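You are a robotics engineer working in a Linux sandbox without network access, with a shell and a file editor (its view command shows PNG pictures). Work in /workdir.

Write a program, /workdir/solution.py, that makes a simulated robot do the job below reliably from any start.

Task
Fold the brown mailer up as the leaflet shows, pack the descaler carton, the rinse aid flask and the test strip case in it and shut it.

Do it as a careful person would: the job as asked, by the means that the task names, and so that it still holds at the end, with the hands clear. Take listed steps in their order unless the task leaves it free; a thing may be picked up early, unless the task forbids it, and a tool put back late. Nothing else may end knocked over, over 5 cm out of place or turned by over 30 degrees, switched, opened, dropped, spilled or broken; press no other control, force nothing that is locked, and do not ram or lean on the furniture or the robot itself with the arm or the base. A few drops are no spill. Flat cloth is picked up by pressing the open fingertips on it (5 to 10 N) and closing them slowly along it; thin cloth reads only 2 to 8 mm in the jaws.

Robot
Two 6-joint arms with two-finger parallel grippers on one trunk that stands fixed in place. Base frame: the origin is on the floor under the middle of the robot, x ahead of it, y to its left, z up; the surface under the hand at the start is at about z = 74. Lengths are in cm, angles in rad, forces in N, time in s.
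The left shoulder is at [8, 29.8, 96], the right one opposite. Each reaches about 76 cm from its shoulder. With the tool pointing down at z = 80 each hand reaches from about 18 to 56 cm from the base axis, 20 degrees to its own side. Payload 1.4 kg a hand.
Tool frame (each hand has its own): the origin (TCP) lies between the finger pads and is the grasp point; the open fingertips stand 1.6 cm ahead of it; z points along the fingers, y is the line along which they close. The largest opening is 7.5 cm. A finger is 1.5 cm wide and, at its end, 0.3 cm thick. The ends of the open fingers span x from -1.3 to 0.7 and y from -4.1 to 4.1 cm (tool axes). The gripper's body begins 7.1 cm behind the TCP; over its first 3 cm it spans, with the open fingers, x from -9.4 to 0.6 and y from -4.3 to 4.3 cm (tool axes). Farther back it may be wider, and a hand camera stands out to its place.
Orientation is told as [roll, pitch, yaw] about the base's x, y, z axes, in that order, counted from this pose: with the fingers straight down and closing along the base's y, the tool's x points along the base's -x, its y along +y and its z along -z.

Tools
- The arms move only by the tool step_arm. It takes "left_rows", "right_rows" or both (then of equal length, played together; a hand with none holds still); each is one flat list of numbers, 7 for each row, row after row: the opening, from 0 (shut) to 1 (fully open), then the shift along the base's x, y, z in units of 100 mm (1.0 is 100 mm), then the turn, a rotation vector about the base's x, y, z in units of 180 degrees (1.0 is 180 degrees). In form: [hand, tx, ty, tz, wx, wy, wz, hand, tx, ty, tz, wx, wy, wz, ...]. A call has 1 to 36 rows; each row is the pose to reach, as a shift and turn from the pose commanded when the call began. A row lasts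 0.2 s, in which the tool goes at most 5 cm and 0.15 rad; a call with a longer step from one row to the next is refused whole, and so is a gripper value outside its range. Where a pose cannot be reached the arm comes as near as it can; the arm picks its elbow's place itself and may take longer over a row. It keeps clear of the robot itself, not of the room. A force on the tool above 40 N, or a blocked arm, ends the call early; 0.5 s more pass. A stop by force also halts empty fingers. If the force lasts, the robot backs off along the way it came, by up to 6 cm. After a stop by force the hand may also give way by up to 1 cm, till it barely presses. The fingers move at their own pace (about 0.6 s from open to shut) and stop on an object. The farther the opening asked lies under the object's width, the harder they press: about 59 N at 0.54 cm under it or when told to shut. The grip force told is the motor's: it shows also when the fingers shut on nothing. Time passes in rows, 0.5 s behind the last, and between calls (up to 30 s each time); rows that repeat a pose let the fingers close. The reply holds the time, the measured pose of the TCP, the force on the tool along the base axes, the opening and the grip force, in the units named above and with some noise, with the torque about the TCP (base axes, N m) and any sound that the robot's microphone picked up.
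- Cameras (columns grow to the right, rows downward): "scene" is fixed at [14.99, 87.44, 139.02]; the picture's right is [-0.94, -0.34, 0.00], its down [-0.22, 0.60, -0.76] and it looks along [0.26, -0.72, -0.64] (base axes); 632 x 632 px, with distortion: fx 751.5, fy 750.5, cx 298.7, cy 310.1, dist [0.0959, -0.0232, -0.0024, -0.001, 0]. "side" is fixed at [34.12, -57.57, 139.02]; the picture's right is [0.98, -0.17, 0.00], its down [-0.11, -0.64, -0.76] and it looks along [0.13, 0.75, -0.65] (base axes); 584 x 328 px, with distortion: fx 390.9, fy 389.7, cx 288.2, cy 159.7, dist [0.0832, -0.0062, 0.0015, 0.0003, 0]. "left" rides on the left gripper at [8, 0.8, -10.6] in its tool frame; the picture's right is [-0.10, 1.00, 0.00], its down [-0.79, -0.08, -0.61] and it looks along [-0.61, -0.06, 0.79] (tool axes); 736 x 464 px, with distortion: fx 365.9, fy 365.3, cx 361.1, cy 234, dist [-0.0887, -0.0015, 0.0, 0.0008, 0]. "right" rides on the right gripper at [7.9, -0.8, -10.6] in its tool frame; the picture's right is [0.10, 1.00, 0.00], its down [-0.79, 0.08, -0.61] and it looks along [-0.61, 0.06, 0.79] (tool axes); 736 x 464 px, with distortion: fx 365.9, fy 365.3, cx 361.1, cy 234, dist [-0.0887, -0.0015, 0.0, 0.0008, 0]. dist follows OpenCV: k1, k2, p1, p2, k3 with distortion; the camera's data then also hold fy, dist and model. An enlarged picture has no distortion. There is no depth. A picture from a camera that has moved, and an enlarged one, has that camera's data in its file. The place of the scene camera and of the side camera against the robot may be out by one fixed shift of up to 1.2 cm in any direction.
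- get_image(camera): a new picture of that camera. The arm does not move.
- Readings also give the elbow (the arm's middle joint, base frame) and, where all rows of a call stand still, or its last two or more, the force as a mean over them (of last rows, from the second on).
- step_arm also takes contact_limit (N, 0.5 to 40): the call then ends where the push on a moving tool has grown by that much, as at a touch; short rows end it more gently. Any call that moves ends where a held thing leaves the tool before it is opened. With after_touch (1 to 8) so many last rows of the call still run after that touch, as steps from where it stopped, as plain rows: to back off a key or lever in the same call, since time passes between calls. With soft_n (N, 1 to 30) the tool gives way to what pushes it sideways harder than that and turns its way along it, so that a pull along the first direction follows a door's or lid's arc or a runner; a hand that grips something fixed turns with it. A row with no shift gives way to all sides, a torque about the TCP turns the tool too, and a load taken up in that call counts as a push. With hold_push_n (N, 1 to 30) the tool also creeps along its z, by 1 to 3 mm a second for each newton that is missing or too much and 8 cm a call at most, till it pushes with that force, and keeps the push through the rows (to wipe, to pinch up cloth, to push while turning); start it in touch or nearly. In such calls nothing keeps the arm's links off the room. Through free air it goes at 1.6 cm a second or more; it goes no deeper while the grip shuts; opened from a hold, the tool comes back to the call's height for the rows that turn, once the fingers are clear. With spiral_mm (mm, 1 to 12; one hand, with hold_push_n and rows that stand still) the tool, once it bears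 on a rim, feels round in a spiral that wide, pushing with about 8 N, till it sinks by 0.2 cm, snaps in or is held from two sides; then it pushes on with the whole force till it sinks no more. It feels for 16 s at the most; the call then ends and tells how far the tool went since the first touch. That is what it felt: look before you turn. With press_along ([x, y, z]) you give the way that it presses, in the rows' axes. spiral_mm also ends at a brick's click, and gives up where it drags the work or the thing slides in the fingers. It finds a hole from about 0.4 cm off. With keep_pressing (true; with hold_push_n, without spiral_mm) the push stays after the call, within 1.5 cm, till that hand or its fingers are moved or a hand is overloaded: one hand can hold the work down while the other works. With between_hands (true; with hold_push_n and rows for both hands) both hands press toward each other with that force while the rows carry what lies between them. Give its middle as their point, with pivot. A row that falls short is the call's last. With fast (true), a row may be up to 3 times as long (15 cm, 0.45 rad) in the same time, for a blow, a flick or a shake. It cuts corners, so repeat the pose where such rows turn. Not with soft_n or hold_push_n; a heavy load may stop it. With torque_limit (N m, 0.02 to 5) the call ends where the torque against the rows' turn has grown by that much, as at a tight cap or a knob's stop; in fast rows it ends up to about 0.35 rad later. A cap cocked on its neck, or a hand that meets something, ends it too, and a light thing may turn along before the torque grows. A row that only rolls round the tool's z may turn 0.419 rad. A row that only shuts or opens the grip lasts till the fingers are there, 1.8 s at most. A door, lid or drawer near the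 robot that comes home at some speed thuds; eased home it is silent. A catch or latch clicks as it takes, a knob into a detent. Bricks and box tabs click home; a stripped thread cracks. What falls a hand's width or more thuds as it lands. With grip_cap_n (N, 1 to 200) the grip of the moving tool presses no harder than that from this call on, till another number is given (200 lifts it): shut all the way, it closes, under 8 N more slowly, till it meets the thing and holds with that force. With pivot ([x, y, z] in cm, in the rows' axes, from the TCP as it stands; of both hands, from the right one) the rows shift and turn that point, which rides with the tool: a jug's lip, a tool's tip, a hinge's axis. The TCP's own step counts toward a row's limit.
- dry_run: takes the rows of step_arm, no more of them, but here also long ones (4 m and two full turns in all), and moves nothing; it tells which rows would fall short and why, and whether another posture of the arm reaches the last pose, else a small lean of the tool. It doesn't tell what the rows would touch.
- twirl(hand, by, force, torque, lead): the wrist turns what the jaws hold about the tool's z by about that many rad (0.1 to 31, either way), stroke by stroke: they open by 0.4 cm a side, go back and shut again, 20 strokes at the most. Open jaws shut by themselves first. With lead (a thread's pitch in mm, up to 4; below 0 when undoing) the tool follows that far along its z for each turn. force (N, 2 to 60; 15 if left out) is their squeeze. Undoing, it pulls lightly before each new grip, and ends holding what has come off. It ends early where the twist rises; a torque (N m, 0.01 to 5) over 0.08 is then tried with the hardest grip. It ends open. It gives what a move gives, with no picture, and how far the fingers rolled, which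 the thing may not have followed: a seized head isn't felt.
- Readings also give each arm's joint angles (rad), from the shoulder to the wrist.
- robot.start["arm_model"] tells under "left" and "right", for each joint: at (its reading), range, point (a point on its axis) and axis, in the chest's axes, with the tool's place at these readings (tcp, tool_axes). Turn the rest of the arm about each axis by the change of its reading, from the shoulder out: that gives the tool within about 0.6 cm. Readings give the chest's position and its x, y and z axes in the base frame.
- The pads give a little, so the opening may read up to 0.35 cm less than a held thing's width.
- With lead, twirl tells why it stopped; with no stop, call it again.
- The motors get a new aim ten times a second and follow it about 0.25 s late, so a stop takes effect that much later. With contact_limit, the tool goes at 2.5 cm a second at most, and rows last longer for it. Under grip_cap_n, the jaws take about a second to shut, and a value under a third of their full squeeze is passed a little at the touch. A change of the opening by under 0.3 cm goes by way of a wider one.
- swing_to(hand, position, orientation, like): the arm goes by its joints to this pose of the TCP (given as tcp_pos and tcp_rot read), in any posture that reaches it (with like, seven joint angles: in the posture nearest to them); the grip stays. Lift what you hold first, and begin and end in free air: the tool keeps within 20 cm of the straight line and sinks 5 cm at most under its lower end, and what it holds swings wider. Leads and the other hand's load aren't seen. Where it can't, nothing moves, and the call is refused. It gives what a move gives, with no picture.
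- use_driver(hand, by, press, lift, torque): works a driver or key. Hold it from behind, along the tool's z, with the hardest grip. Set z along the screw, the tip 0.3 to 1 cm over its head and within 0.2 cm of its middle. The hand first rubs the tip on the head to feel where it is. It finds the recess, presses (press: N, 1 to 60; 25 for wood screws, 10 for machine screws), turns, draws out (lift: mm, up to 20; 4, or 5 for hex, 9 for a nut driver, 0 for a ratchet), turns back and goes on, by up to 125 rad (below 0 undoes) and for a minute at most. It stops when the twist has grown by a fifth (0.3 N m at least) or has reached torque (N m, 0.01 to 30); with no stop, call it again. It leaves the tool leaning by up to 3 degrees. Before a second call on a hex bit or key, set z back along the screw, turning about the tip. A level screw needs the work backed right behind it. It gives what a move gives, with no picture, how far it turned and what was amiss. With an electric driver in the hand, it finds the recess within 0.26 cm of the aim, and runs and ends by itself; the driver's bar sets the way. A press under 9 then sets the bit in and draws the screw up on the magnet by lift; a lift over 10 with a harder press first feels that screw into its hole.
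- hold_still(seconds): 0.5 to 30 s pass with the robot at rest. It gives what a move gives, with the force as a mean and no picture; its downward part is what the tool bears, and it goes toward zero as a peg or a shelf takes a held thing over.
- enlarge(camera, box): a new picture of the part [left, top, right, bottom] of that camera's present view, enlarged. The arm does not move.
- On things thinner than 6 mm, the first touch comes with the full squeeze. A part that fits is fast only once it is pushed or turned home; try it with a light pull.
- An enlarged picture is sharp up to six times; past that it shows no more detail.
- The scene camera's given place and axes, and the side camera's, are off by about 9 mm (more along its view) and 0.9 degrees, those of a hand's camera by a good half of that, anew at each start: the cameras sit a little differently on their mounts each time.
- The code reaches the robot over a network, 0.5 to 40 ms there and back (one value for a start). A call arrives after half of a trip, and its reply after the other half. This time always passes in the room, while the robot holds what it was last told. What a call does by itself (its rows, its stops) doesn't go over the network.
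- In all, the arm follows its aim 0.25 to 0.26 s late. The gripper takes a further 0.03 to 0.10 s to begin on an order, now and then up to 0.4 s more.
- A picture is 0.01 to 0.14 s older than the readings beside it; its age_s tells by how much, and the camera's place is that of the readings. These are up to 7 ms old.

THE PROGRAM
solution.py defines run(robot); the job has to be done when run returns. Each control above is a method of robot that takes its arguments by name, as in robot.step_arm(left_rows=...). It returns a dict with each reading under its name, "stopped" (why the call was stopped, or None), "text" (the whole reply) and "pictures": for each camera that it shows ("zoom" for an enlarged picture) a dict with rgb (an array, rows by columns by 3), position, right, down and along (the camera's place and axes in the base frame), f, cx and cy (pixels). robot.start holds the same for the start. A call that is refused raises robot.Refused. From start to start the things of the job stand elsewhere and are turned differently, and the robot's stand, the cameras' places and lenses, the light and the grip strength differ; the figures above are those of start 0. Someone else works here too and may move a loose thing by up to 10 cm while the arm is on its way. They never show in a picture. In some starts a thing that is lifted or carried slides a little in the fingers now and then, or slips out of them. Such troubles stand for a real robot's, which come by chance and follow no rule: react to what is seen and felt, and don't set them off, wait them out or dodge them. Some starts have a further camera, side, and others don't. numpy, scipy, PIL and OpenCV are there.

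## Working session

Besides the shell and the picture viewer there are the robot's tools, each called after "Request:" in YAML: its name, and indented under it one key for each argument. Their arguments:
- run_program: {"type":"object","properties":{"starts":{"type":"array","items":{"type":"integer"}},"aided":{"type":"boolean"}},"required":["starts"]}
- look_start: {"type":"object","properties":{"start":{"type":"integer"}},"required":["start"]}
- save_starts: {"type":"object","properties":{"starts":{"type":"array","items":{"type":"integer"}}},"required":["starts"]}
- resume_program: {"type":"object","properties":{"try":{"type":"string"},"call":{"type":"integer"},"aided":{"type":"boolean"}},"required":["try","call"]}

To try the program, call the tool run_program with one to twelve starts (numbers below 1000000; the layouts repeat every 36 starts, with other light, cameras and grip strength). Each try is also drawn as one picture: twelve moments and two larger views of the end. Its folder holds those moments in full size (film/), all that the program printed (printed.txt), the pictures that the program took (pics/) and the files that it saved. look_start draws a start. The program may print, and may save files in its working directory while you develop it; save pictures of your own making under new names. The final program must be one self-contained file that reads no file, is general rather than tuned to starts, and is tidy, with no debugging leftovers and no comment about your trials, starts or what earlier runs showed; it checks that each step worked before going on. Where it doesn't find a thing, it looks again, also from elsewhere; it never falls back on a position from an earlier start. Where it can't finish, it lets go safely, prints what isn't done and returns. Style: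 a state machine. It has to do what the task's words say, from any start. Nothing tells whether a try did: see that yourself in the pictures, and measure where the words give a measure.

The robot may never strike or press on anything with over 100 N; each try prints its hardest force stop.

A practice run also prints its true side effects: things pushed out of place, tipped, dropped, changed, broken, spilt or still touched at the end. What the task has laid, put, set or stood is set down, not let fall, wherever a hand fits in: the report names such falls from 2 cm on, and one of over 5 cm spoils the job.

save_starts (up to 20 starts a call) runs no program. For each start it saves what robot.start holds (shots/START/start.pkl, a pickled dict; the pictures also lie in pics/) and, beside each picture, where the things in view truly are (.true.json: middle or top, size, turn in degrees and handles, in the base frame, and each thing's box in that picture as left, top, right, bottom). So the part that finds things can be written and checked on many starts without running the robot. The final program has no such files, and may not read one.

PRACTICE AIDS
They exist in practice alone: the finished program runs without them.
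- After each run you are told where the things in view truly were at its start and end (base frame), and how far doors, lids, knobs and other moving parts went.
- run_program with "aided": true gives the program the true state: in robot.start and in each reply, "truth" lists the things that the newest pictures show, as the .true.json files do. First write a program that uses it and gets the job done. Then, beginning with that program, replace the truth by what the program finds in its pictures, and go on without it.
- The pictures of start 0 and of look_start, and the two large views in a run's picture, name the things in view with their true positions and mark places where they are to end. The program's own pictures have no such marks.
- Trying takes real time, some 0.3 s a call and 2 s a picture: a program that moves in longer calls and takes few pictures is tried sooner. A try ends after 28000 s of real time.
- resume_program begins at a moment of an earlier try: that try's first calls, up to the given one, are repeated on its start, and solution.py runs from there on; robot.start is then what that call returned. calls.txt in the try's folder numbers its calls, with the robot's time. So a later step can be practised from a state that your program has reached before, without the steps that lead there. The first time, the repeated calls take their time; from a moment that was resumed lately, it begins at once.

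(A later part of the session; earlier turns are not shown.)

```bash
cd /workdir; cat sim/model.py sim/robot.py sim/go.py sim/t2.py sim/run
```

```text
"""own offline model of the cell (design aid only)"""
import numpy as np, mujoco
from scipy.spatial import ConvexHull
from scipy.spatial.transform import Rotation as Ro
D=np.pi/180
T=0.15
def mir(p): return [(-x,y) for x,y in p]
def flip(p): return [(x,-y) for x,y in p]
def sym(p): return p+mir(p)[::-1]
EAR=[(9.49,5.68),(13.95,5.68),(14.35,6.08),(14.35,10.55),(11.85,11.98),(9.49,12.15)]
WING=[(8.72,12.57),(9.9,12.7),(11.0,13.1),(12.9,14.6),(14.7,16.85),(14.7,19.55),(13.2,20.5),(8.72,22.1)]
# name: parent, pivot(x,y), axis(x,y), outline, crease length
PAN={'base':(None,(0,0),None,sym([(9.82,-5.39),(9.82,5.39)]),0),
 'front wall':('base',(0,-5.39),(-1,0),sym([(9.49,-12.3),(9.49,-5.39)]),19),
 'back wall':('base',(0,5.39),(1,0),sym([(9.49,5.39),(9.49,12.3)]),19),
 'lid':('back wall',(0,12.3),(1,0),sym([(8.72,12.3),(8.72,22.76)]),17.4),
 'tuck flap':('lid',(0,22.76),(1,0),sym([(8.35,22.76),(8.35,26.6),(7.6,28.3),(5.9,29.0)]),16.7)}
for nm,s in (('right',1),('left',-1)):
    f=(lambda p:p) if s>0 else mir
    PAN[nm+' front ear']=('front wall',(s*9.49,0),(0,-s),f(flip(EAR)),6.4)
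    PAN[nm+' back ear']=('back wall',(s*9.49,0),(0,-s),f(EAR),6.4)
    PAN[nm+' lid wing']=('lid',(s*8.72,0),(0,-s),f(WING),9.5)
    PAN[nm+' outer wall']=('base',(s*9.82,0),(0,-s),f([(9.82,-5.5),(16.73,-5.5),(16.73,5.5),(9.82,5.5)]),10.8)
    PAN[nm+' wall top']=(nm+' outer wall',(s*16.73,0),(0,-s),f([(16.73,-5.13),(17.41,-5.13),(17.41,5.13),(16.73,5.13)]),10.3)
    PAN[nm+' inner wall']=(nm+' wall top',(s*17.41,0),(0,-s),f([(17.41,-5.13),(24.12,-4.82),(24.12,4.82),(17.41,5.13)]),10.3)
ITEMS={'descaler carton':((8.5,5,1.8),0.05,'.9 .4 .1 1'),'rinse aid flask':((9.1,4.6,2),0.06,'.1 .25 .8 1'),'test strip case':((7.6,4.4,1.6),0.03,'.05 .55 .5 1')}
V=lambda a:' '.join('%.6g'%x for x in np.ravel(a))
C=lambda *a:V(np.array(a,float)/100)
TIP=[(0.6,0,1.6),(-0.6,0,1.6),(0.6,0.3,1.6),(-0.6,0.3,1.6),(-1.75,0,0.3),(-1.75,0.35,0.3),(0.6,0,-1.15),(0.6,0.88,-1.15),(-1,0.88,-1.15),(-3.05,0,-1.15),(-3.05,0.45,-1.15)]
MID=[(0.6,0,-1.15),(0.6,0.88,-1.15),(-1,0.88,-1.15),(-3.05,0,-1.15),(-3.05,0.45,-1.15),(-4.9,0,-3.2),(-4.9,0.7,-3.2),(0.6,2.85,-5.3),(-2,2.85,-5.3),(0.6,0,-6.8),(0.6,2.6,-6.8),(-5,0,-6.8),(-5,2,-6.8)]
TAIL=[(-4.9,0,-3.2),(-4.9,0.7,-3.2),(-6.35,0,-4.2),(-9.5,0,-5.25),(-9.5,0.8,-5.25),(-9.5,0,-6.8),(-9.5,1,-6.8),(-4.9,0,-6.8),(-4.9,2,-6.8)]
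def xml(c,yaw,items,edge=22,mu_f=1.0,mu_c=0.45):
    asset=[]; 
    def panel(n):
        par,pv,ax,out,L=PAN[n]; p0=PAN[par][1] if par else (0,0); k=n.replace(' ','_')
        asset.append('<mesh name="%s" vertex="%s"/>'%(k,C(*[(x-pv[0],y-pv[1],z) for x,y in out for z in (-T,T)])))
        s='<body name="%s" '%k
        if par: s+='pos="%s"><joint name="%s" axis="%d %d 0" range="%d %d" damping="%g" armature="1e-5" stiffness="%g" solreflimit="0.004 1" solimplimit="0.99 0.999 0.001"/>'%(C(pv[0]-p0[0],pv[1]-p0[1],0),k,*ax,-100,100 if ('top' in n or 'inner' in n) else 172,L*6e-4,L*0.0167)
        else: s+='pos="%s" euler="0 0 %g"><freejoint name="base"/>'%(C(c[0],c[1],74.15),yaw)
        s+='<geom name="%s" type="mesh" mesh="%s" density="170" friction="%g" rgba=".76 .6 .4 1"/>'%(k,k,mu_c)
        return s+''.join(panel(m) for m in PAN if PAN[m][0]==n)+'</body>'
    blank=panel('base'); arms=''; act=''; eq=''
    for i,(nm,P) in enumerate((('tip',TIP),('mid',MID),('tail',TAIL))):
        for s in (1,-1): asset.append('<mesh name="%s%d" vertex="%s"/>'%(nm,s,C(*[(x,s*y,z) for x,y,z in P])))
    for h,sg,ct,ca in (('left',1,2,5),('right',-1,4,3)):
        g='priority="1" solimp="0.97 0.998 0.0004" contype="%d" conaffinity="%d" rgba="%s" friction="%g"'%(ct,ca,'.25 .25 .3 1' if sg>0 else '.32 .25 .25 1',mu_f)
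        J=lambda i,ax,fr,kd:'<joint name="%s%d" axis="%s" frictionloss="%g" damping="%g" armature="0.03" solreffriction="0.004 1" solimpfriction="0.999 0.9999 0.001"/>'%(h,i,V(ax),fr,kd)
        I=lambda m:'<inertial pos="0 0 0" mass="%g" diaginertia="%s"/>'%(m,V([m*2e-3]*3))
        fing=''.join('<body name="%s_f%d" gravcomp="1"><joint name="%s_f%d" type="slide" axis="0 %d 0" range="0 0.0375" damping="60" armature="0.5"/>%s%s</body>'%(h,s,h,s,s,I(0.05),''.join('<geom name="%s_%s%d" type="mesh" mesh="%s%d" condim="4" %s/>'%(h,n,s,n,s,g) for n in ('tip','mid','tail'))) for s in (1,-1))
        arms+=f'''<body pos="{C(6,30*sg,96)}" gravcomp="1">{J(0,(0,0,-sg),.35,5)}{I(.5)}
<body pos="{C(2,0,0)}" gravcomp="1">{J(1,(0,1,0),1.8,5)}{I(1)}<geom name="{h}_upper" type="capsule" fromto="{C(0,0,0,0,0,26.4)}" size=".035" {g}/>
<body pos="{C(0,0,26.4)}" gravcomp="1">{J(2,(0,1,0),1.26,5)}{I(1)}<geom name="{h}_fore" type="capsule" fromto="{C(-6,0,5,-6,0,24.5)}" size=".032" {g}/>
<body pos="{C(-6,0,24.5)}" gravcomp="1">{J(3,(0,1,0),.16,1.5)}{I(.5)}<geom name="{h}_j4" type="cylinder" fromto="{C(0,-3.5,0,0,3.5,0)}" size=".031" {g}/>
<body pos="{C(0,0,7.4)}" euler="0 180 0" gravcomp="1"><geom name="{h}_j5" type="cylinder" fromto="{C(2,0,0,7.5,0,0)}" size=".029" {g}/>{I(.3)}
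<body euler="{-sg*90} 0 0" gravcomp="1">{J(4,(sg,0,0),.1,1.5)}{I(.3)}
<body euler="0 180 0" gravcomp="1">{J(5,(0,0,-sg),.1,1.5)}{I(.4)}<geom name="{h}_cyl" type="cylinder" fromto="{C(0,0,-3,0,0,8)}" size=".0295" {g}/>
<body name="{h}_tcp" pos="{C(4.4,0,16.63)}" gravcomp="1">{I(.1)}<geom name="{h}_plate" type="box" pos="{C(-4.4,0,-7.85)}" size="{C(5,4.3,.75)}" {g}/>
<geom name="{h}_cam" type="box" pos="{C(8.7,.8*sg,-11.5)}" euler="0 -37.6 0" size="{C(2.1,2.1,1.2)}" {g}/><geom name="{h}_stalk" type="capsule" fromto="{C(-2,0,-13,7.5,.8*sg,-13)}" size=".009" {g}/>{fing}</body></body></body></body></body></body></body></body>'''
        for i,k in enumerate((80,80,80,10,10,10)): act+='<position name="%s%d" joint="%s%d" kp="%g" forcerange="-28 28"/>'%(h,i,h,i,k)
        act+='<position name="%s_g" joint="%s_f1" kp="80000" forcerange="-90 118"/>'%(h,h)
        eq+='<joint joint1="%s_f1" joint2="%s_f-1" solref="0.004 1" solimp="0.99 0.999 0.001"/>'%(h,h)
    its=''.join('<body name="%s" pos="%s" euler="0 0 %g"><freejoint/><geom name="%s" type="box" size="%s" mass="%g" friction="0.5" rgba="%s"/></body>'%(n.replace(' ','_'),C(x,y,74+ITEMS[n][0][2]/2),a,n.replace(' ','_'),C(*np.array(ITEMS[n][0])/2),ITEMS[n][1],ITEMS[n][2]) for n,(x,y,a) in items.items())
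    ex=''.join('<exclude body1="%s_outer_wall" body2="%s_inner_wall"/>'%(s,s) for s in ('left','right'))
    ex+=''.join('<exclude body1="%s_%s" body2="%s"/>'%(s,a,b) for s in ('left','right') for a,b in (('inner_wall','base'),))
    for s in ('left','right'):
        k=1 if s=='right' else -1
        eq+='<connect name="%s_latch" site1="%s_a" site2="%s_b" active="false" solref="0.01 1"/>'%(s,s,s)
        blank=blank.replace('<geom name="%s_inner_wall"'%s,'<site name="%s_a" pos="%s"/><geom name="%s_inner_wall"'%(s,C(k*6.8,0,0),s)).replace('<geom name="base"','<site name="%s_b" pos="%s"/><geom name="base"'%(s,C(k*9.14,0,0.11)))
    return f'''<mujoco><compiler angle="degree"/><option timestep="0.002" integrator="implicitfast" cone="elliptic" impratio="5"><flag multiccd="enable"/></option>
<default><geom solref="0.004 1" solimp="0.98 0.995 0.001" conaffinity="7"/></default><asset>{''.join(asset)}</asset>
<worldbody><geom name="table" type="box" pos="{C(edge+40,0,72)}" size="{C(40,70,2)}" friction="{mu_c}" rgba=".45 .46 .48 1"/>{arms}{blank}{its}</worldbody>
<contact>{ex}</contact><equality>{eq}</equality><actuator>{act}</actuator></mujoco>'''
import sys,os; sys.path.insert(0,os.path.dirname(__file__))
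import numpy as np, mujoco, cv2, pickle, copy
from model import *
import importlib.util
K={}; exec(open('/workdir/dev/base.py').read(),K)
ik,fk,jac,rot,rvec,to_rpy,LO,HI=[K[n] for n in 'ik fk jac rot rvec to_rpy LO HI'.split()]
HANDS=('left','right'); KP=np.array([80,80,80,10,10,10.])
class Refused(Exception): pass
class Sim:
    Refused=Refused
    def __init__(s,c=(40,0),yaw=-90,items={},edge=22,seed=None,err=0,stiff=1,**kw):
        s.m=mujoco.MjModel.from_xml_string(xml(c,yaw,items,edge,**kw)); s.d=mujoco.MjData(s.m); m=s.m; s.items=list(items)
        s.names=[n for n in PAN if n!='base']; s.jid=np.array([m.joint(n.replace(' ','_')).id for n in s.names]); s.ja=m.jnt_qposadr[s.jid]
        m.jnt_stiffness[s.jid]*=stiff
        s.rest=np.zeros(len(s.jid)); s.ref=s.rest.copy()
        s.qa={h:np.array([m.joint(h+str(i)).qposadr[0] for i in range(6)]) for h in HANDS}; s.ca={h:m.actuator(h+'0').id for h in HANDS}
        rng=np.random.default_rng(seed); s.off={h:err*rng.normal(size=6)*np.array([.25,.25,.25,.4,.4,2])*D for h in HANDS}
        s.cmd={}; s.g={h:1. for h in HANDS}; s.gnow={h:1. for h in HANDS}; s.qt={}
        for h,p in (('left',(29,27,100)),('right',(29,-27,100))):
            s.cmd[h]=(np.array(p,float),K['DOWN']); q=ik(h,*s.cmd[h]); s.d.qpos[s.qa[h]]=q+s.off[h]; s.qt[h]=q; s.d.ctrl[s.ca[h]:s.ca[h]+7]=[*(q+s.off[h]),0.0375]
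            for k in (1,-1): s.d.joint('%s_f%d'%(h,k)).qpos=0.0375
        s.frames=[]; s.hits={}; s.sounds=[]; s.calls=0; s.maxf=0; s.every=0; s.tnext=0
        mujoco.mj_forward(m,s.d); s.start=s.reply(None); s.start['pictures']={}
    def set_angles(s,a):
        for n,v in a.items():
            i=s.names.index(n); s.d.qpos[s.ja[i]]=s.rest[i]=s.ref[i]=v*D
        s.m.qpos_spring[s.ja]=s.rest; mujoco.mj_forward(s.m,s.d); s.start=s.reply(None); s.start['pictures']={}
    def crease(s,dt):
        q=s.d.qpos[s.ja]; r=s.rest; up=q>r
        a=np.minimum(0.49*q,q-6*D); b=np.minimum(0.595*q,q-6*D)
        rn=np.where(up,np.maximum(r,np.minimum(a,q)),r); rn=np.where(up&(rn<b),rn+(b-rn)*dt/5.5,rn)
        s.ref=np.where(rn>r,rn,s.ref)
        lo=s.ref-0.53*np.maximum(s.ref-q-np.where(s.ref>10*D,2.5,9)*D,0)
        s.rest=np.where(~up,np.minimum(rn,lo),rn); s.m.qpos_spring[s.ja]=s.rest
        for k in HANDS:
            e=s.m.equality(k+'_latch').id
            if not s.d.eq_active[e] and np.linalg.norm(s.d.site(k+'_a').xpos-s.d.site(k+'_b').xpos)<0.002: s.d.eq_active[e]=1; s.sounds.append('click')
    def q(s,h): return s.d.qpos[s.qa[h]]-s.off[h]
    def wrench(s,h):
        tau=s.d.actuator_force[s.ca[h]:s.ca[h]+6]-s.m.dof_damping[s.qa[h]]*s.d.qvel[s.qa[h]]; J=jac(h,s.q(h)); J[:3]/=100
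        return -np.linalg.lstsq(J.T,tau,rcond=1e-3)[0]
    def advance(s,T,q1=None):
        n=int(round(T/0.01)); q0=dict(s.qt)
        for i in range(n):
            for h in HANDS:
                if q1 and h in q1: s.qt[h]=q0[h]+(q1[h]-q0[h])*(i+1)/n
                c=s.d.ctrl[s.ca[h]:s.ca[h]+6]; c+=(s.qt[h]+s.off[h]-c)*0.08
                s.gnow[h]+=np.clip(s.g[h]-s.gnow[h],-1/60,1/60); s.d.ctrl[s.ca[h]+6]=max(0.0004,0.0375*s.gnow[h])
            mujoco.mj_step(s.m,s.d,5); s.crease(0.01)
        s.note()
        if s.every and s.d.time>=s.tnext: s.tnext=s.d.time+s.every; s.snap()
    def note(s):
        f=np.zeros(6)
        for i,c in enumerate(s.d.contact):
            a,b=s.m.geom(c.geom1).name,s.m.geom(c.geom2).name
            ra,rb=[x.split('_')[-1].rstrip('-1') in ('mid','tail','plate','cam','stalk','cyl','j4','j5','fore','upper','tip') for x in (a,b)]
            if not(ra or rb): continue
            if rb and not ra: a,b=b,a
            mujoco.mj_contactForce(s.m,s.d,i,f)
            if f[0]>0.1 and (ra and rb or 'tip' not in a):
                e=s.hits.setdefault((a,b),[s.d.time,s.d.time,0]); e[1]=s.d.time; e[2]=max(e[2],f[0])
    def report(s):
        if s.hits: print('   hits:','; '.join('%s/%s t%.0f-%.0f %.1fN'%(*k,*v) for k,v in s.hits.items()))
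        s.hits={}
    def truth(s):
        b=s.d.body('base'); R=b.xmat.reshape(3,3)
        out=[dict(name='brown mailer',centre=[round(float(x),1) for x in b.xpos*100],yaw=round(float(np.arctan2(R[1,0],R[0,0])/D)),tilt=round(float(np.arccos(min(1,R[2,2]))/D)))]
        out+=[dict(name='brown mailer '+n,now=round(float(s.d.qpos[a]/D),1)) for n,a in zip(s.names,s.ja)]
        for n in s.items:
            b=s.d.body(n.replace(' ','_')); R=b.xmat.reshape(3,3); out.append(dict(name=n,centre=[round(float(x),1) for x in b.xpos*100],yaw=round(float(np.arctan2(R[1,0],R[0,0])/D)),tilt=round(float(np.arccos(min(1,R[2,2]))/D))))
        return out
    def reply(s,stopped,text=''):
        r=dict(t=round(s.d.time,1),stopped=stopped,text=text+''.join('\nsound: '+x for x in s.sounds),truth=s.truth(),pictures={}); s.sounds=[]; r['text']='t:'+r['text']
        for h in HANDS:
            q=s.q(h); p,R=fk(h,q); w=s.wrench(h)
            r.update({h+'_tcp_pos':list(p.round(2)),h+'_tcp_rot':list(to_rpy(R).round(3)),h+'_force':list(w[:3].round(1)),h+'_torque':list(w[3:].round(2)),h+'_joint angles':list(np.insert(q,2,0).round(3)),
              h+'_gripper_width':round(float(200*s.d.joint(h+'_f1').qpos[0]),2),h+'_gripper_force':round(max(0,float(-s.d.actuator_force[s.ca[h]+6]/2)),1)})
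        return r
    def step_arm(s,left_rows=None,right_rows=None,grip_cap_n=None,**kw):
        rows={h:np.reshape(r,(-1,7)) for h,r in (('left',left_rows),('right',right_rows)) if r is not None}; c0=dict(s.cmd); s.calls+=1; stopped=None; text=''
        for h,r in rows.items():
            if len(r)>36: raise Refused('rows')
            d=np.diff(np.vstack([np.zeros(7),r]),axis=0)
            if np.linalg.norm(d[:,1:4],axis=1).max()>0.5: raise Refused('step too long')
            Rs=[np.eye(3)]+[rot(x[4:]*np.pi) for x in r]
            if max(np.linalg.norm(rvec(b@a.T)) for a,b in zip(Rs,Rs[1:]))>0.151: raise Refused('turn too long')
            if grip_cap_n: s.m.actuator_forcerange[s.ca[h]+6]=(-2*min(59,grip_cap_n),118)
        for i in range(len(next(iter(rows.values())))):
            q1={}
            for h,r in rows.items():
                s.cmd[h]=(c0[h][0]+10*r[i,1:4],rot(r[i,4:]*np.pi)@c0[h][1]); s.g[h]=r[i,0]; q=ik(h,*s.cmd[h])
                if q is None or (q<LO-1e-3).any() or (q>HI+1e-3).any(): text='\nrow out of reach'
                else: q1[h]=q
            s.advance(0.2,q1)
            f=max(np.linalg.norm(s.wrench(h)[:3]) for h in rows); s.maxf=max(s.maxf,f)
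            if f>40: stopped='force'; text='\nforce stop'
            if text:
                for h in rows: s.qt[h]=s.q(h); s.cmd[h]=fk(h,s.qt[h])
                break
        s.advance(0.5)
        return s.reply(stopped,text)
    def hold_still(s,seconds):
        for i in range(int(np.ceil(seconds/0.5))): s.advance(0.5)
        return s.reply(None)
    def get_image(s,camera): return dict(truth=s.truth(),pictures={camera:None})
    def snap(s,tag=''): s.frames.append((s.d.geom_xpos.copy(),s.d.geom_xmat.copy(),'%s t%.1f'%(tag,s.d.time),s.d.body('base').xpos.copy(),s.d.body('base').xmat.copy()))
    def save(s): return pickle.dumps({k:v for k,v in s.__dict__.items() if k not in('frames','faces')})
    def load(s,b): s.__dict__.update(pickle.loads(b)); s.frames=[]
    def hulls(s):
        m=s.m; s.faces=[]
        for i in range(m.ngeom):
            t=m.geom_type[i]; z=m.geom_size[i]
            if t==7: a=m.mesh_vertadr[m.geom_dataid[i]]; v=m.mesh_vert[a:a+m.mesh_vertnum[m.geom_dataid[i]]].astype(float)
            elif t==6: v=np.array([[a,b,c] for a in(-1,1) for b in(-1,1) for c in(-1,1)])*z
            else: v=np.array([[z[0]*np.cos(a),z[0]*np.sin(a),c*z[1]] for a in np.arange(10)*np.pi/5 for c in(-1,1)])
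            H=ConvexHull(v); F=[]
            for e in np.unique(H.equations.round(4),axis=0):
                p=v[abs(v@e[:3]+e[3])<1.5e-4]
                if len(p)<3: continue
                c=p.mean(0); u=p[0]-c; w=np.cross(e[:3],u); F.append((p[np.argsort(np.arctan2((p-c)@w,(p-c)@u))],e[:3]))
            s.faces.append(F)
    def draw(s,fr,az,el,span=44,W=400,H=300,at=(0,0,8),yaw=None):
        """orthographic; az=0 looks from the box's front"""
        if not hasattr(s,'faces'): s.hulls()
        X,M,tag,bp,bm=fr; y=np.arctan2(bm[3],bm[0]) if yaw is None else yaw*D; B=rot([0,0,y]); c=np.array([bp[0],bp[1],.74])+B@np.array(at)/100
        R=rot([0,0,y+az*D])@rot([-el*D,0,0]); E=np.c_[R[:,0],-R[:,2],R[:,1]]; k=W/span*100
        im=np.full((H,W,3),235,np.uint8); Z=np.full((H,W),9.,np.float32); U,Vv=np.meshgrid(np.arange(W,dtype=np.float32),np.arange(H,dtype=np.float32))
        for i,F in enumerate(s.faces):
            G=M[i].reshape(3,3)
            if s.m.geom(i).name.endswith(('upper','fore')): continue
            for p,n in F:
                n=E.T@G@n
                if n[2]>-0.02: continue
                q=(p@G.T+X[i]-c)@E; uv=q[:,:2]*k+(W/2,H/2); a=np.maximum(np.floor(uv.min(0)).astype(int),0); b=np.minimum(np.ceil(uv.max(0)).astype(int)+1,(W,H))
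                if (b<=a).any(): continue
                mk=np.zeros((b[1]-a[1],b[0]-a[0]),np.uint8); P=((uv-a)*16).round().astype(np.int32); cv2.fillConvexPoly(mk,P,1,8,4); cv2.polylines(mk,[P],True,2,1,8,4)
                sl=np.s_[a[1]:b[1],a[0]:b[0]]; z=np.clip(q[0,2]-(n[0]*(U[sl]-uv[0,0])+n[1]*(Vv[sl]-uv[0,1]))/k/n[2],q[:,2].min(),q[:,2].max())
                ok=(mk>0)&(z<Z[sl]+2e-4); Z[sl][ok]=z[ok]; col=s.m.geom_rgba[i,2::-1]*255*(0.75+0.45*(n@[-.35,-.6,-.7]))
                im[sl][ok]=np.clip(col,0,255); im[sl][ok&(mk==2)]=np.clip(col*0.55,0,255)
        cv2.putText(im,tag,(3,13),0,0.45,(0,0,200),1); return im
    def film(s,out,views=((25,30),),cols=4,n=None,**kw):
        fr=s.frames
        if n and len(fr)>n: fr=[fr[int(round(i))] for i in np.linspace(0,len(fr)-1,n)]
        ims=[s.draw(f,*v,**kw) for f in fr for v in views]; ims+=[ims[0]*0]*(-len(ims)%cols)
        cv2.imwrite(out,np.vstack([np.hstack(ims[i:i+cols]) for i in range(0,len(ims),cols)]))
import sys; sys.path.insert(0,'/workdir/sim')
from robot import *
def load(*files):
    N={}
    for f in ('base',)+files: exec(compile(open('/workdir/dev/%s.py'%f).read(),f,'exec'),N)
    return N
def attempt(f,*a):
    try: f(*a)
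    except RuntimeError as e:
        import traceback; print('FAIL',e,[x.lineno for x in traceback.extract_tb(e.__traceback__)])
from go import *
N=load('p2'); globals().update({k:v for k,v in N.items() if k[0]!='_'})
LEAN[0]=28
r=Sim((41,-11),3,edge=29,err=0,seed=1); s=Job(r); s.park('left')
attempt(s.front,'right'); s.G.go('right',A(34,-30,96),DOWN)
attempt(s.back,'left')
r.film('view/a.png',views=((-75,15),),cols=5,span=50,W=320,H=240,at=(0,6,8))
#!/bin/bash
cd /workdir; PYTHONPATH=/workdir/sim:/workdir/dev:$PYTHONPATH OMP_NUM_THREADS=1 OPENBLAS_NUM_THREADS=1 exec python3 "$@"
```

```bash
cd /workdir; cat dev/v1.py sim/cal.py sim/fing.py dev/mont.py; ls view | tail -30; ls shots/0 shots/0/pics start0/pics
```

```text
HALF=0.15
def mirrored(p,sx=1,sy=1):
    q=[(sx*x,sy*y) for x,y in p]; return q if sx*sy>0 else q[::-1]
def both(p): return p+mirrored(p,-1)
EAR=[(9.49,5.68),(13.95,5.68),(14.35,6.08),(14.35,10.55),(11.85,11.98),(9.49,12.15)]
WING=[(8.72,12.57),(9.9,12.7),(11.0,13.1),(12.9,14.6),(14.7,16.85),(14.7,19.55),(13.2,20.5),(8.72,22.1)]
PANELS={'base':(None,(0,0),(0,0),both([(9.82,-5.39),(9.82,5.39)])),
 'front wall':('base',(0,-5.39),(-1,0),both([(9.49,-12.3),(9.49,-5.39)])),
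 'back wall':('base',(0,5.39),(1,0),both([(9.49,5.39),(9.49,12.3)])),
 'lid':('back wall',(0,12.3),(1,0),both([(8.72,12.3),(8.72,22.76)])),
 'tuck flap':('lid',(0,22.76),(1,0),both([(8.35,22.76),(8.35,26.6),(7.6,28.3),(5.9,29.0)]))}
for nm,k in (('right',1),('left',-1)):
    PANELS[nm+' front ear']=('front wall',(k*9.49,0),(0,-k),mirrored(EAR,k,-1))
    PANELS[nm+' back ear']=('back wall',(k*9.49,0),(0,-k),mirrored(EAR,k))
    PANELS[nm+' lid wing']=('lid',(k*8.72,0),(0,-k),mirrored(WING,k))
    PANELS[nm+' outer wall']=('base',(k*9.82,0),(0,-k),mirrored([(9.82,-5.5),(16.73,-5.5),(16.73,5.5),(9.82,5.5)],k))
    PANELS[nm+' wall top']=(nm+' outer wall',(k*16.73,0),(0,-k),mirrored([(16.73,-5.13),(17.41,-5.13),(17.41,5.13),(16.73,5.13)],k))
    PANELS[nm+' inner wall']=(nm+' wall top',(k*17.41,0),(0,-k),mirrored([(17.41,-5.13),(24.3,-4.82),(24.3,4.82),(17.41,5.13)],k))
NAMES=list(PANELS)
def edge_points(gap=0.45):
    out=[]
    def add(i,poly,skip):
        for a,b in zip(poly,poly[1:]+poly[:1]):
            a,b=A(*a),A(*b); L=np.linalg.norm(b-a); t=(b-a)/L; n=max(1,int(L/gap))
            for u in (np.arange(n)+0.5)/n:
                p=a+(b-a)*u
                if not skip(p,A(t[1],-t[0])): out.append((i,*p,t[1],-t[0]))
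    polys=[np.array(v[3],np.float32) for v in PANELS.values()]
    for i,(n,v) in enumerate(PANELS.items()):
        kin=[j for j,m in enumerate(NAMES) if m==v[0] or PANELS[m][0]==n]
        add(i,v[3],lambda p,o:any(cv2.pointPolygonTest(polys[j],tuple(p+0.05*o),False)>0 for j in kin) or (n=='front wall' and abs(p[0])<1.2) or ('inner' in n and abs(o[0])>0.9 and 1.5<abs(p[1])<4.1))
    for sx in (1,-1):
        for sy in (1,-1): add(0,mirrored([(9.1,1.7),(9.1,3.95),(9.55,3.95),(9.55,1.7)],sx,sy),lambda p,o:False)
    out=np.array(out); return out[:,0].astype(int),out[:,1:3],out[:,3:5]
E_PANEL,E_AT,E_OUT=edge_points()
def panel_frames(angle):
    R=np.empty((len(NAMES),3,3)); t=np.empty((len(NAMES),3)); R[0]=np.eye(3); t[0]=(0,0,HALF)
    for i,n in enumerate(NAMES[1:],1):
        par,pv,ax,_=PANELS[n]; j=NAMES.index(par); pv=A(*pv,0); Q=cv2.Rodrigues(A(*ax,0)*angle[i]*D)[0]
        R[i]=R[j]@Q; t[i]=t[j]+R[j]@(pv-Q@pv)
    return R,t
def features(rgb):
    c=np.log(cv2.GaussianBlur(rgb.astype(np.float32),(0,0),0.7)+12)
    return np.dstack([c.mean(2),c[...,0]-c[...,2],c[...,0]-c[...,1]])
def remap(F,uv):
    uv=np.nan_to_num(uv,nan=-99).astype(np.float32); return cv2.remap(F,uv[...,0],uv[...,1],cv2.INTER_LINEAR)
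def moved(k,x,about):
    Q=rot(x[3:6]*D); return dict(k,position=about+Q@(k['position']-about)+x[:3],right=Q@k['right'],down=Q@k['down'],along=Q@k['along'])
def in_frame(k,F):
    return dict(k,position=F.R.T@(k['position']-F.c),**{a:F.R.T@k[a] for a in ('right','down','along')})
def rim(k,angle):
    R,t=panel_frames(angle); Re=R[E_PANEL]; P=np.einsum('nij,nj->ni',Re[:,:,:2],E_AT)+t[E_PANEL]
    P=P+Re[:,:,2]*HALF*np.sign(np.einsum('ni,ni->n',k['position']-P,Re[:,:,2]))[:,None]
    O=np.einsum('nij,nj->ni',Re[:,:,:2],E_OUT); T=np.cross(O,Re[:,:,2])
    uv=project(k,P); d=project(k,P+0.05*T)-uv; n=np.c_[d[:,1],-d[:,0]]/np.linalg.norm(d,axis=1)[:,None]
    n*=np.sign(((project(k,P+0.05*O)-uv)*n).sum(1))[:,None]
    return P,uv,n
def search(Fe,uv,n,w):
    s=np.arange(-w-3,w+4); pr=remap(Fe,uv[:,None]+n[:,None]*s[None,:,None])
    inside=pr[:,:-6]; g=pr[:,4:-2]-pr[:,2:-4]
    card=(inside[...,1]>0.2)&(inside[...,1]<0.75)&(inside[...,2]<0.33)&(pr[:,6:,0]>0)
    e=np.hypot(np.minimum(g[...,0],0),2.0*np.minimum(g[...,1],0)+0*g[...,2])+2*np.maximum(g[...,2],0)
    return s[3:-3],e*card
def fit_camera(k,angle,log=False):
    Fe=features(k['rgb']); about=k['position']+15*k['along']; x=np.zeros(6)
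    P,uv,n=rim(k,angle); ok=np.isfinite(n[:,0]); s,e=search(Fe,uv[ok],n[ok],60); e=cv2.GaussianBlur(cv2.dilate(np.minimum(e,0.3),np.ones((1,5))),(0,0),2.0,sigmaY=0.01)
    c=uv[ok]-(k['cx'],k['cy']); J=np.array([((project(moved(k,d,about),P[ok])-uv[ok])*n[ok]).sum(1) for d in np.r_[[np.r_[k['right'],0,0,0]],[np.r_[k['down'],0,0,0]],[np.r_[0,0,0,0,0,1.]],[np.r_[k['along'],0,0,0]]]*0.1]).T*10
    J=np.nan_to_num(J); g=np.stack(np.meshgrid(np.arange(-2,2.1,.2),np.arange(-2,2.1,.2),np.arange(-6,6.1,1),[-.6,0,.6]),-1).reshape(-1,4)
    idx=np.clip(np.rint(g@J.T).astype(int)+60,0,120); b=g[e[np.arange(len(e)),idx].sum(1).argmax()]
    x[:3]=b[0]*k['right']+b[1]*k['down']+b[3]*k['along']; x[5]=b[2]
    for w in (14,10,7,5,4,3,3):
        kk=moved(k,x,about); P,uv,n=rim(kk,angle); ok=np.isfinite(n[:,0]); P,uv,n=P[ok],uv[ok],n[ok]
        s,e=search(Fe,uv,n,w); i=np.clip((np.minimum(e,0.35)*np.exp(-(s/w)**2)+0.05*e).argmax(1),1,2*w-1); r=np.arange(len(e)); a,b,c=e[r,i-1],e[r,i],e[r,i+1]
        d=s[i]+np.clip(0.5*(a-c)/np.minimum(a-2*b+c,-1e-6),-1,1); ok=b>0.12; P,uv,n,d=P[ok],uv[ok],n[ok],d[ok]
        J=np.array([((project(moved(k,x+0.02*u,about),P)-uv)*n).sum(1)/0.02 for u in np.eye(6)]).T; J=np.nan_to_num(J); dx=np.zeros(6); L=np.diag(1/A(1,1,1,3,3,3)**2)
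        for it in range(5):
            W=1/(1+((d-J@dx)/(w/(2+it/2)))**2)**2; dx=np.linalg.solve(J.T@(J*W[:,None])+L,J.T@(W*d)-L@x)
        x=x+dx
    res=d-J@dx; return moved(k,x,about),x,(abs(res)<1.5).sum(),len(res),np.median(abs(res))
from go import *
import os,sys
from scipy.optimize import least_squares
N=load('v1'); globals().update({k:v for k,v in N.items() if k[0]!='_'})
TR={20:((41.6,-2.1),-83),21:((37.1,1.7),-85)}
def data(n):
    d=pickle.load(open('data/c%d.pkl'%n,'rb')); f='data/c%d_fit.pkl'%n; F=Frame(*TR[n])
    if not os.path.exists(f):
        out=[]
        for e in d:
            k=dict(e['k'],rgb=cv2.imdecode(e['k']['rgb'],1)); kk,x,ni,na,med=fit_camera(in_frame(k,F),np.zeros(len(NAMES))); kk.pop('rgb'); out.append(dict(kk=kk,ni=ni))
        pickle.dump(out,open(f,'wb'))
    return d,pickle.load(open(f,'rb')),F
M=lambda k:np.c_[k['right'],k['down'],k['along']]
def grav(h,q):
    """gravity torques of a rough mass model"""
    a=q[1]; f=q[1]+q[2]-FORE_A; J=jac(h,q,(-3.5,0,-11))
    t=J[2]*0.01*9.8*1.2
    t[1]+=-9.8*(0.264*np.sin(a)*(0.7+1.0+0.8)+0.252*np.sin(f)*(0.5+0.8)); t[2]+=-9.8*0.252*np.sin(f)*(0.5+0.8)
    return -t
if __name__=='__main__':
  for n in (20,21):
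    d,fit,F=data(n)
    for mode in ('mount','off','off+sag','off+sag+lash'):
        rows=[]
        for e,f in zip(d,fit):
            if e['tag'].startswith('press') or f['ni']<100: continue
            h=e['h']; q=np.delete(e['r'][h+'_joint angles'],2); p,R=A(*e['r'][h+'_tcp_pos']),from_rpy(e['r'][h+'_tcp_rot']); qq=ik(h,p,R)
            rows.append((h,qq,R.T@(e['k']['position']-p),R.T@M(e['k']),f['kk'],grav(h,qq),np.sign(ik(h,*e['cmd'])-qq),e['tag']))
        def res(x,show=False):
            out=[]; B=Frame(F.c[:2]+x[:2],F.yaw+x[2])
            for h,q,cp,cR,kk,g,dr,tag in rows:
                o=3+(h=='right')*12; dq=x[o:o+6]*('off' in mode)+('sag' in mode)*x[27:33]*g+('lash' in mode)*x[33:39]*np.tanh(g/0.1)
                p,R=fk(h,q+dq*D); Q=rot(x[o+9:o+12]*D); c=p+R@(cp+x[o+6:o+9]); C=R@Q@cR
                c2=B.c+B.R@kk['position']; C2=B.R@M(kk); tip=cR.T@(A(0,0,1.6)-cp)
                out.append(np.r_[(c+C@tip)-(c2+C2@tip),rvec(C@C2.T)/D*0.25])
            if show: return np.array(out)
            return np.r_[np.ravel(out),x*0.03,x[:2]*1.0,x[2]*0.2]
        x=least_squares(res,np.zeros(39)).x; r=res(x,True)
        print(n,mode,'n',len(rows),'tip rms',r[:,:3].std(0),'max',abs(r[:,:3]).max(),'rot',r[:,3:].std(0)*4)
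        if 'sag' in mode: print('  box',x[:3],'L',x[3:15],'\n  R',x[15:27],'\n  sag',x[27:33],'lash',x[33:39])
from go import *
N=load('v1'); globals().update({k:v for k,v in N.items() if k[0]!='_'})
def tool_cam(st,h):
    k=st['pictures'][h]; p,R=A(*st[h+'_tcp_pos']),from_rpy(st[h+'_tcp_rot'])
    return dict(k,position=R.T@(k['position']-p),**{a:R.T@k[a] for a in('right','down','along')})
S=[pickle.load(open('shots/%d/start.pkl'%n,'rb')) for n in range(36)]
CAMS={h:[tool_cam(st,h) for st in S] for h in HANDS}
if __name__=='__main__':
    from mont import mont
    ims=[]
    for h in HANDS:
        K=CAMS[h]
        for a in ('position','right','down','along'): v=np.array([k[a] for k in K]); print(h,a,v.mean(0).round(4).tolist(),v.std(0).round(4).tolist())
        for n in (0,3,9,20):
            k=K[n]; im=cv2.resize((255*(k['rgb'][150:400,60:660,::-1]/255.)**0.55).astype(np.uint8),None,fx=4/3,fy=4/3,interpolation=cv2.INTER_CUBIC)
            for sg in (1,-1):
                for line in ([(0.6,0,1.6),(0.6,.3,1.6),(0.6,.88,-1.15),(0.6,2.85,-5.3)],[(0.6,0,1.6),(-.6,0,1.6),(-1.75,0,.3),(-3.5,0,-1.65),(-4.9,0,-3.2),(-6.35,0,-4.2)]):
                    P=(np.array(line)+(0,3.745,0))*(1,sg,1); uv=(project(k,P)-(60,150)+.5)*4/3-.5
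                    for p in uv: cv2.circle(im,tuple((p*16).astype(int)),32,(0,0,255),-1,16,4)
            ims.append(im)
    mont(ims,2,800,'view/a.png')
import cv2,numpy as np,sys
def mont(files,cols,w,out,rot=False,label=True):
    ims=[]
    for f in files:
        im=cv2.imread(f) if isinstance(f,str) else f
        if rot: im=im[::-1,::-1].copy()
        im=cv2.resize(im,(w,int(im.shape[0]*w/im.shape[1])),interpolation=cv2.INTER_AREA if w<im.shape[1] else cv2.INTER_CUBIC)
        if label and isinstance(f,str): cv2.putText(im,f.split('/')[-1][:-4],(4,16),0,0.5,(0,255,255),1)
        ims.append(im)
    rows=[]
    for r in range(0,len(ims),cols):
        g=ims[r:r+cols]; h=max(i.shape[0] for i in g)
        g=[np.pad(i,((0,h-i.shape[0]),(0,0),(0,0))) for i in g]
        g+=[np.zeros((h,w,3),np.uint8)]*(cols-len(g))
        rows.append(np.hstack(g))
    cv2.imwrite(out,np.vstack(rows))
if __name__=='__main__':
    a=sys.argv[1:]
    rot=a[0]=='-r'
    if rot:a=a[1:]
    mont(a[3:],int(a[0]),int(a[1]),a[2],rot)
a.png
b.png
shots/0:
pics
start.pkl

shots/0/pics:
000_left.json
000_left.png
000_left.true.json
000_right.json
000_right.png
000_right.true.json
000_scene.json
000_scene.png
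000_scene.true.json
000_side.json
000_side.png
000_side.true.json

start0/pics:
000_left.json
000_left.png
000_right.json
000_right.png
000_scene.json
000_scene.png
000_side.json
000_side.png
```

View /workdir/start0/pics/000_scene.png

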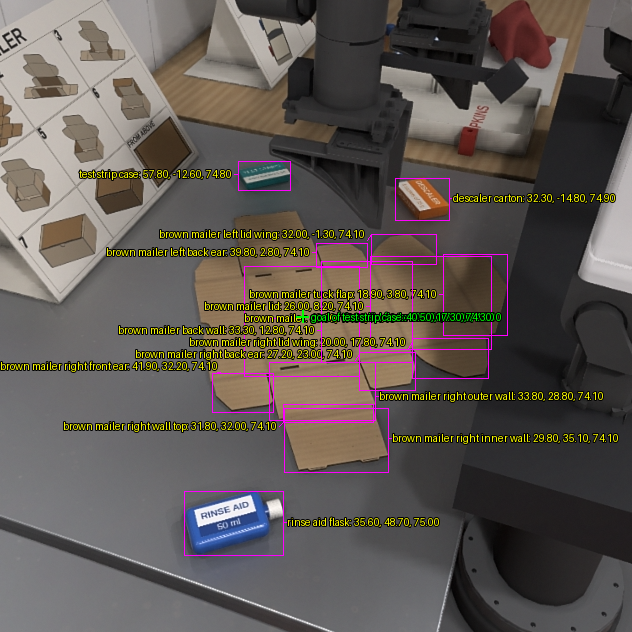

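```bash
cd /workdir; ls runs/*/ | head -80; ls runs/003_start0/pics runs/004_start7/pics pics | head -60; cat shots/0/pics/000_scene.true.json | head -c 5000
```

```text
runs/003_start0/:
calls.txt
film.png
pics
printed.txt
solution.py

runs/004_start7/:
calls.txt
film.png
printed.txt
solution.py

runs/005_start7/:
calls.txt
film.png
log.pkl
printed.txt
solution.py

runs/006_start7/:
calls.txt
film.png
log.pkl
printed.txt
solution.py

runs/007_start25/:
calls.txt
film.png
log.pkl
printed.txt
solution.py

runs/008_start20/:
calls.txt
film.png
log.pkl
printed.txt
probe.txt
shots.pkl
solution.py

runs/009_start20/:
calls.txt
film.png
log.pkl
printed.txt
solution.py

runs/010_start20/:
calls.txt
film.png
log.pkl
printed.txt
solution.py

runs/011_start20/:
calls.txt
film.png
log.pkl
printed.txt
solution.py

runs/012_start20/:
calls.txt
film.png
log.pkl
printed.txt
solution.py

runs/013_start20/:
calls.txt
film.png
printed.txt
solution.py

runs/014_start24/:
calls.txt
film
pics:

runs/003_start0/pics:
002_zoom.png
006_zoom.png
009_left.png
{"time_s": 0.0, "things": [{"name": "brown mailer", "centre": [40.9, 17.5, 74.1], "size": [19.6, 10.8, 0.3], "yaw": 122.0, "tilt": 0, "foot_top_z": [74.0, 74.3], "box": [244, 266, 359, 376]}, {"name": "descaler carton", "centre": [32.3, -14.8, 74.9], "size": [8.5, 5.0, 1.8], "yaw": 130.0, "tilt": 0, "foot_top_z": [74.0, 75.8], "box": [395, 178, 449, 220]}, {"name": "brown mailer inside", "top": [40.5, 17.3, 74.3], "size": [15.2, 8.1], "yaw": 122.0}, {"name": "rinse aid flask", "centre": [35.6, 48.7, 75.0], "size": [9.1, 4.6, 2.0], "yaw": -142.0, "tilt": 0, "foot_top_z": [74.0, 76.0], "box": [184, 491, 283, 555]}, {"name": "test strip case", "centre": [57.8, -12.6, 74.8], "size": [7.6, 4.4, 1.6], "yaw": -137.0, "tilt": 0, "foot_top_z": [74.0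, 75.6], "box": [238, 161, 290, 190]}, {"name": "brown mailer left lid wing", "centre": [32.0, -1.3, 74.1], "handles": [[32.6, -4.1, 74.1]], "moves": "turns", "axis": [-0.85, -0.53, 0.0], "pivot": [30.8, 0.9, 74.1], "now": 0.0, "shut_open": [90.0, 0.0], "box": [371, 234, 436, 264]}, {"name": "brown mailer tuck flap", "centre": [18.9, 3.8, 74.1], "handles": [[17.0, 2.6, 74.1]], "moves": "turns", "axis": [-0.53, 0.85, 0.0], "pivot": [21.6, 5.4, 74.1], "now": -0.0, "shut_open": [90.0, 0.0], "box": [443, 254, 507, 335]}, {"name": "brown mailer right back ear", "centre": [27.2, 23.0, 74.1], "handles": [[26.5, 24.7, 74.1]], "moves": "turns", "axis": [0.85, 0.53, 0.0], "pivot": [28.3, 20.8, 74.1], "now": 0.0, "shut_open": [90.0, 0.0], "box": [359, 352, 415, 390]}, {"name": "brown mailer right outer wall", "centre": [33.8, 28.8, 74.1], "moves": "turns", "axis": [0.85, 0.53, 0.0], "pivot": [35.6, 25.8, 74.1], "now": -0.0, "shut_open": [90.0, 0.0], "box": [269, 362, 375, 420]}, {"name": "brown mailer right wall top", "centre": [31.8, 32.0, 74.1], "moves": "turns", "axis": [0.85, 0.53, 0.0], "pivot": [32.0, 31.7, 74.1], "now": 0.0, "shut_open": [90.0, 0.0], "box": [283, 404, 373, 422]}, {"name": "brown mailer lid", "centre": [26.0, 8.2, 74.1], "moves": "turns", "axis": [-0.53, 0.85, 0.0], "pivot": [30.4, 11.0, 74.1], "now": -0.0, "shut_open": [90.0, 0.0], "box": [370, 256, 491, 349]}, {"name": "brown mailer right inner wall", "centre": [29.8, 35.1, 74.1], "handles": [[28.4, 37.4, 74.1]], "moves": "turns", "axis": [0.85, 0.53, 0.0], "pivot": [31.6, 32.3, 74.1], "now": 0.0, "shut_open": [90.0, 0.0], "box": [284, 408, 388, 472]}, {"name": "brown mailer left back ear", "centre": [39.8, 2.8, 74.1], "handles": [[41.1, 1.5, 74.1]], "moves": "turns", "axis": [-0.85, -0.53, 0.0], "pivot": [38.3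, 4.7, 74.1], "now": 0.0, "shut_open": [90.0, 0.0], "box": [316, 243, 367, 267]}, {"name": "brown mailer right lid wing", "centre": [20.0, 17.8, 74.1], "handles": [[17.8, 19.5, 74.1]], "moves": "turns", "axis": [0.85, 0.53, 0.0], "pivot": [21.5, 15.7, 74.1], "now": 0.0, "shut_open": [90.0, 0.0], "box": [412, 338, 488, 378]}, {"name": "brown mailer right front ear", "centre": [41.9, 32.2, 74.1], "handles": [[40.6, 33.5, 74.1]], "moves": "turns", "axis": [0.85, 0.53, 0.0], "pivot": [43.4, 30.3, 74.1], "now": -0.0, "shut_open": [90.0, 0.0], "box": [212, 373, 273, 412]}, {"name": "brown mailer back wall", "centre": [33.3, 12.8, 74.1], "moves": "turns", "axis": [-0.53, 0.85, 0.0], "pivot": [36.3, 14.6, 74.1], "now": -0.0, "shut_open": [90.0, 0.0], "box": [321, 261, 412, 362]}]}ls: cannot access 'runs/004_start7/pics': No such file or directory
```

```bash
cd /workdir; ls runs/016_start20 runs/016_start20/*/ runs/015_start21; cat runs/016_start20/printed.txt | cut -c1-260
```

```text
runs/015_start21:
calls.txt
data.pkl
film
film.png
pics
printed.txt
solution.py

runs/016_start20:
calls.txt
film
film.png
pics
printed.txt
solution.py

runs/016_start20/film/:
00_0s.png
01_18s.png
02_30s.png
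03_53s.png
04_65s.png
05_84s.png
06_98s.png
07_123s.png
08_138s.png
09_168s.png
10_191s.png
11_215s.png

runs/016_start20/pics/:
000_left.json
000_left.png
000_right.json
000_right.png
000_scene.json
000_scene.png
000_side.json
000_side.png
080_zoom.json
080_zoom.png
081_zoom.json
081_zoom.png
123_zoom.json
123_zoom.png
124_zoom.json
124_zoom.png
134_zoom.json
134_zoom.png
135_zoom.json
135_zoom.png
pressed    t12 [41.6, -2.1, 74.2] y-83.0 t0 F [0.6 0.2 1. ] [-3.1  1.  22.8] g 7.51 0.0 7.5 0.0
pinched    t15 [41.6, -2.4, 74.2] y-83.0 t0 RIW=1 RWT=-1 F [2.3 0.9 1. ] [-4.5 -2.9 21.7] g 7.51 0.1 6.45 7.4
prying     t16 [41.6, -2.4, 74.2] y-83.0 t0 RIW=15 RWT=1 F [3.3 0.7 0.9] [-3.4 -1.3 17.5] g 7.51 0.1 6.4 5.7
pried      t18 [41.6, -2.4, 74.2] y-83.0 t0 RIW=37 RWT=1 F [2.4 0.6 0.9] [-3.3 -0.7 17.5] g 7.51 0.1 6.36 8.7
left       t21 [41.6, -2.3, 74.2] y-83.0 t0 RIW=12 RWT=-1 F [2.6 1.4 0.3] [ 1.2 -0.2 -2.2] g 7.51 0.1 3.75 0.1
pressed    t31 [41.6, -2.3, 74.2] y-83.0 t0 RIW=12 F [ 0.9 -1.1 17.6] [-1.   0.4 -0.8] g 7.5 0.0 3.75 0.1
pinched    t33 [41.6, -2.1, 74.2] y-83.0 t0 RIW=12 F [-2.1  1.7 15.8] [ 0.4  0.1 -2. ] g 6.49 7.6 3.75 0.0
prying     t34 [41.6, -2.1, 74.2] y-83.0 t0 LIW=15 LWT=1 RIW=12 F [-2.7  1.2 16.3] [-0.3  0.3 -2. ] g 6.45 4.8 3.75 0.1
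pried      t36 [41.6, -2.1, 74.2] y-83.0 t0 LIW=35 LWT=2 RIW=12 F [-3.   2.  14.9] [ 0.3  0.3 -1.6] g 6.43 2.4 3.75 0.2
left       t39 [41.6, -2.1, 74.2] y-83.0 t0 LIW=11 LWT=-1 RIW=12 RWT=-1 F [ 2.5 -1.2  0.3] [ 0.7 -0.2 -1.5] g 3.71 0.0 3.75 0.1
shifted    t56 [39.9, -9.6, 74.1] y-24.0 t0 LIW=11 LWT=-1 RIW=12 RWT=-1 F [-1.5  1.1 -1.3] [ 0.1  0.6 -0.9] g 0.01 42.4 0.0 42.0
  !! 60.3 stopped in row 3 (left hand): the force on the tool passed its limit at 40 N (the readings are from after the stop); the commanded pose is now the measured one
shifted    t65 [40.2, -10.4, 74.2] y-16.0 t0 RFE=1 RWT=-1 F [ 0.1  1.  -1.2] [ 0.4 -0.5 -1.2] g 0.01 0.0 0.0 42.8
  !! 69.1 stopped in row 3 (right hand): the force on the tool passed its limit at 40 N (the readings are from after the stop); the commanded pose is now the measured one
shifted    t74 [40.8, -10.6, 74.2] y-13.0 t0 RFE=1 RWT=-1 F [ 1.8 -0.4 -0.8] [-0.7  0.4 -1.5] g 0.01 0.1 0.0 0.1
pressed    t86 [40.8, -10.6, 74.2] y-13.0 t0 RFE=1 RIW=12 RWT=-1 F [ 2.3 -0.4  0.4] [-2.3  0.1 21.6] g 0.01 0.0 7.47 0.0
pinched    t88 [40.8, -10.8, 74.2] y-13.0 t0 RFE=1 RIW=12 F [2.6 0.  0.2] [-3.4 -1.3 21.8] g 0.01 0.1 6.54 10.8
prying     t89 [40.8, -10.8, 74.1] y-13.0 t0 FW=22 RFE=1 RIW=12 F [1.5 0.  0.4] [-3.  -0.8 19.6] g 0.01 0.1 6.5 9.5
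pried      t92 [40.8, -10.8, 74.2] y-13.0 t0 FW=12 RFE=1 RIW=12 F [ 2.5 -0.3  0.7] [-2.4 -1.4 15.6] g 0.01 0.2 5.66 0.1
left       t95 [40.8, -10.8, 74.2] y-13.0 t0 FW=12 RFE=1 RIW=12 F [ 1.9 -0.1  0.6] [3.2 0.4 0.9] g 0.01 0.0 3.71 0.1
under      t104 [41.0, -9.7, 74.2] y-13.0 t0 FW=13 RFE=1 RIW=12 F [2.7 0.1 0.3] [ 0.9 -0.4  2.2] g 0.01 0.1 3.71 0.0
taken      t105 [40.9, -9.4, 74.1] y-12.0 t0 FW=26 RFE=1 RIW=12 RWT=-1 F [ 1.6 -1.3 -0.5] [-1.5  1.5  3.5] g 0.01 0.1 0.22 54.9
over       t111 [41.3, -9.2, 74.1] y-12.0 t0 FW=130 RIW=12 RWT=-1 F [ 2.2 -0.1  0.3] [-0.9  2.4 11.6] g 0.01 0.1 0.2 55.6
front      t129 [41.3, -11.2, 74.2] y-14.0 t0 FW=79 RIW=12 RWT=-1 F [ 1.1 -0.2  1. ] [-0.2 -0.4 -0.3] g 0.01 0.1 3.03 0.0
pressed    t137 [41.3, -11.2, 74.2] y-14.0 t0 FW=79 F [-3.3 -0.1 20.3] [-2.8  0.4 -1.2] g 7.47 0.0 3.03 0.1
pinched    t138 [41.4, -11.0, 74.2] y-14.0 t0 FW=79 F [-3.9  1.4 18.9] [-3.   0.2 -1.7] g 6.89 7.7 3.03 0.1
prying     t140 [41.3, -11.0, 74.2] y-14.0 t0 FW=79 TF=3 F [-2.1  0.2 15.7] [-2.9  0.3 -2.1] g 5.74 0.1 3.03 0.0
pried      t142 [41.3, -11.0, 74.2] y-14.0 t0 FW=79 TF=3 F [-1.8  0.9 15.7] [-2.6  0.2 -1.1] g 5.61 0.0 3.03 0.1
left       t146 [41.3, -11.0, 74.2] y-14.0 t0 FW=79 TF=3 F [ 3.8 -1.4 -0.6] [-2.7  0.8 -1.7] g 3.71 0.1 3.03 0.0
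under      t154 [40.6, -14.3, 74.2] y-14.0 t0 FW=79 TF=3 F [ 3.4  0.1 -3.1] [-1.8  0.1 -0.3] g 3.71 0.0 3.03 0.1
taken      t156 [40.6, -14.4, 74.2] y-14.0 t0 FW=79 TF=3 F [-3.8 -0.1  1.7] [-2.8  0.9 -0.1] g 0.0 41.9 3.03 0.1
raised     t168 [40.6, -14.4, 74.2] y-14.0 t0 FW=79 F [-3.8  2.7 -1.6] [-4.8 -5.1 29. ] g 0.0 42.5 0.0 41.7
lowering   t175 [40.6, -14.4, 74.2] y-14.0 t0 FW=79 TF=3 F [-2.8 -0.9  1.8] [-4.7 -3.4 29.2] g 0.0 41.9 0.0 41.4
lowered    t176 [40.6, -14.4, 74.2] y-14.0 t0 FW=79 TF=3 F [ 1.5 -1.4  0.1] [-4.2 -4.1 29.3] g 0.0 42.0 0.0 41.7
crank 90   t187 [40.9, -14.2, 74.1] y-14.0 t0 FW=79 TF=3 F [-0.4 -0.6 -2.2] [-1.5 -1.6 24.4] g 0.0 42.1 0.0 41.7
cranked    t191 [40.9, -14.2, 74.1] y-14.0 t0 FW=79 RWT=-1 F [-3.3  3.5  0. ] [-2.1 -0.8 23. ] g 0.0 42.1 0.0 42.2
tuck       t207 [40.9, -14.2, 74.1] y-14.0 t0 FW=79 TF=3 F [-3.1  4.7  0.3] [-2.7  0.2 25.7] g 0.0 42.0 0.0 42.0
back       t215 [40.9, -14.2, 74.1] y-14.0 t0 FW=79 RWT=-1 F [-3.7  4.5 -2.5] [ 0.3  0.3 -1.4] g 3.01 0.0 0.0 41.9
```

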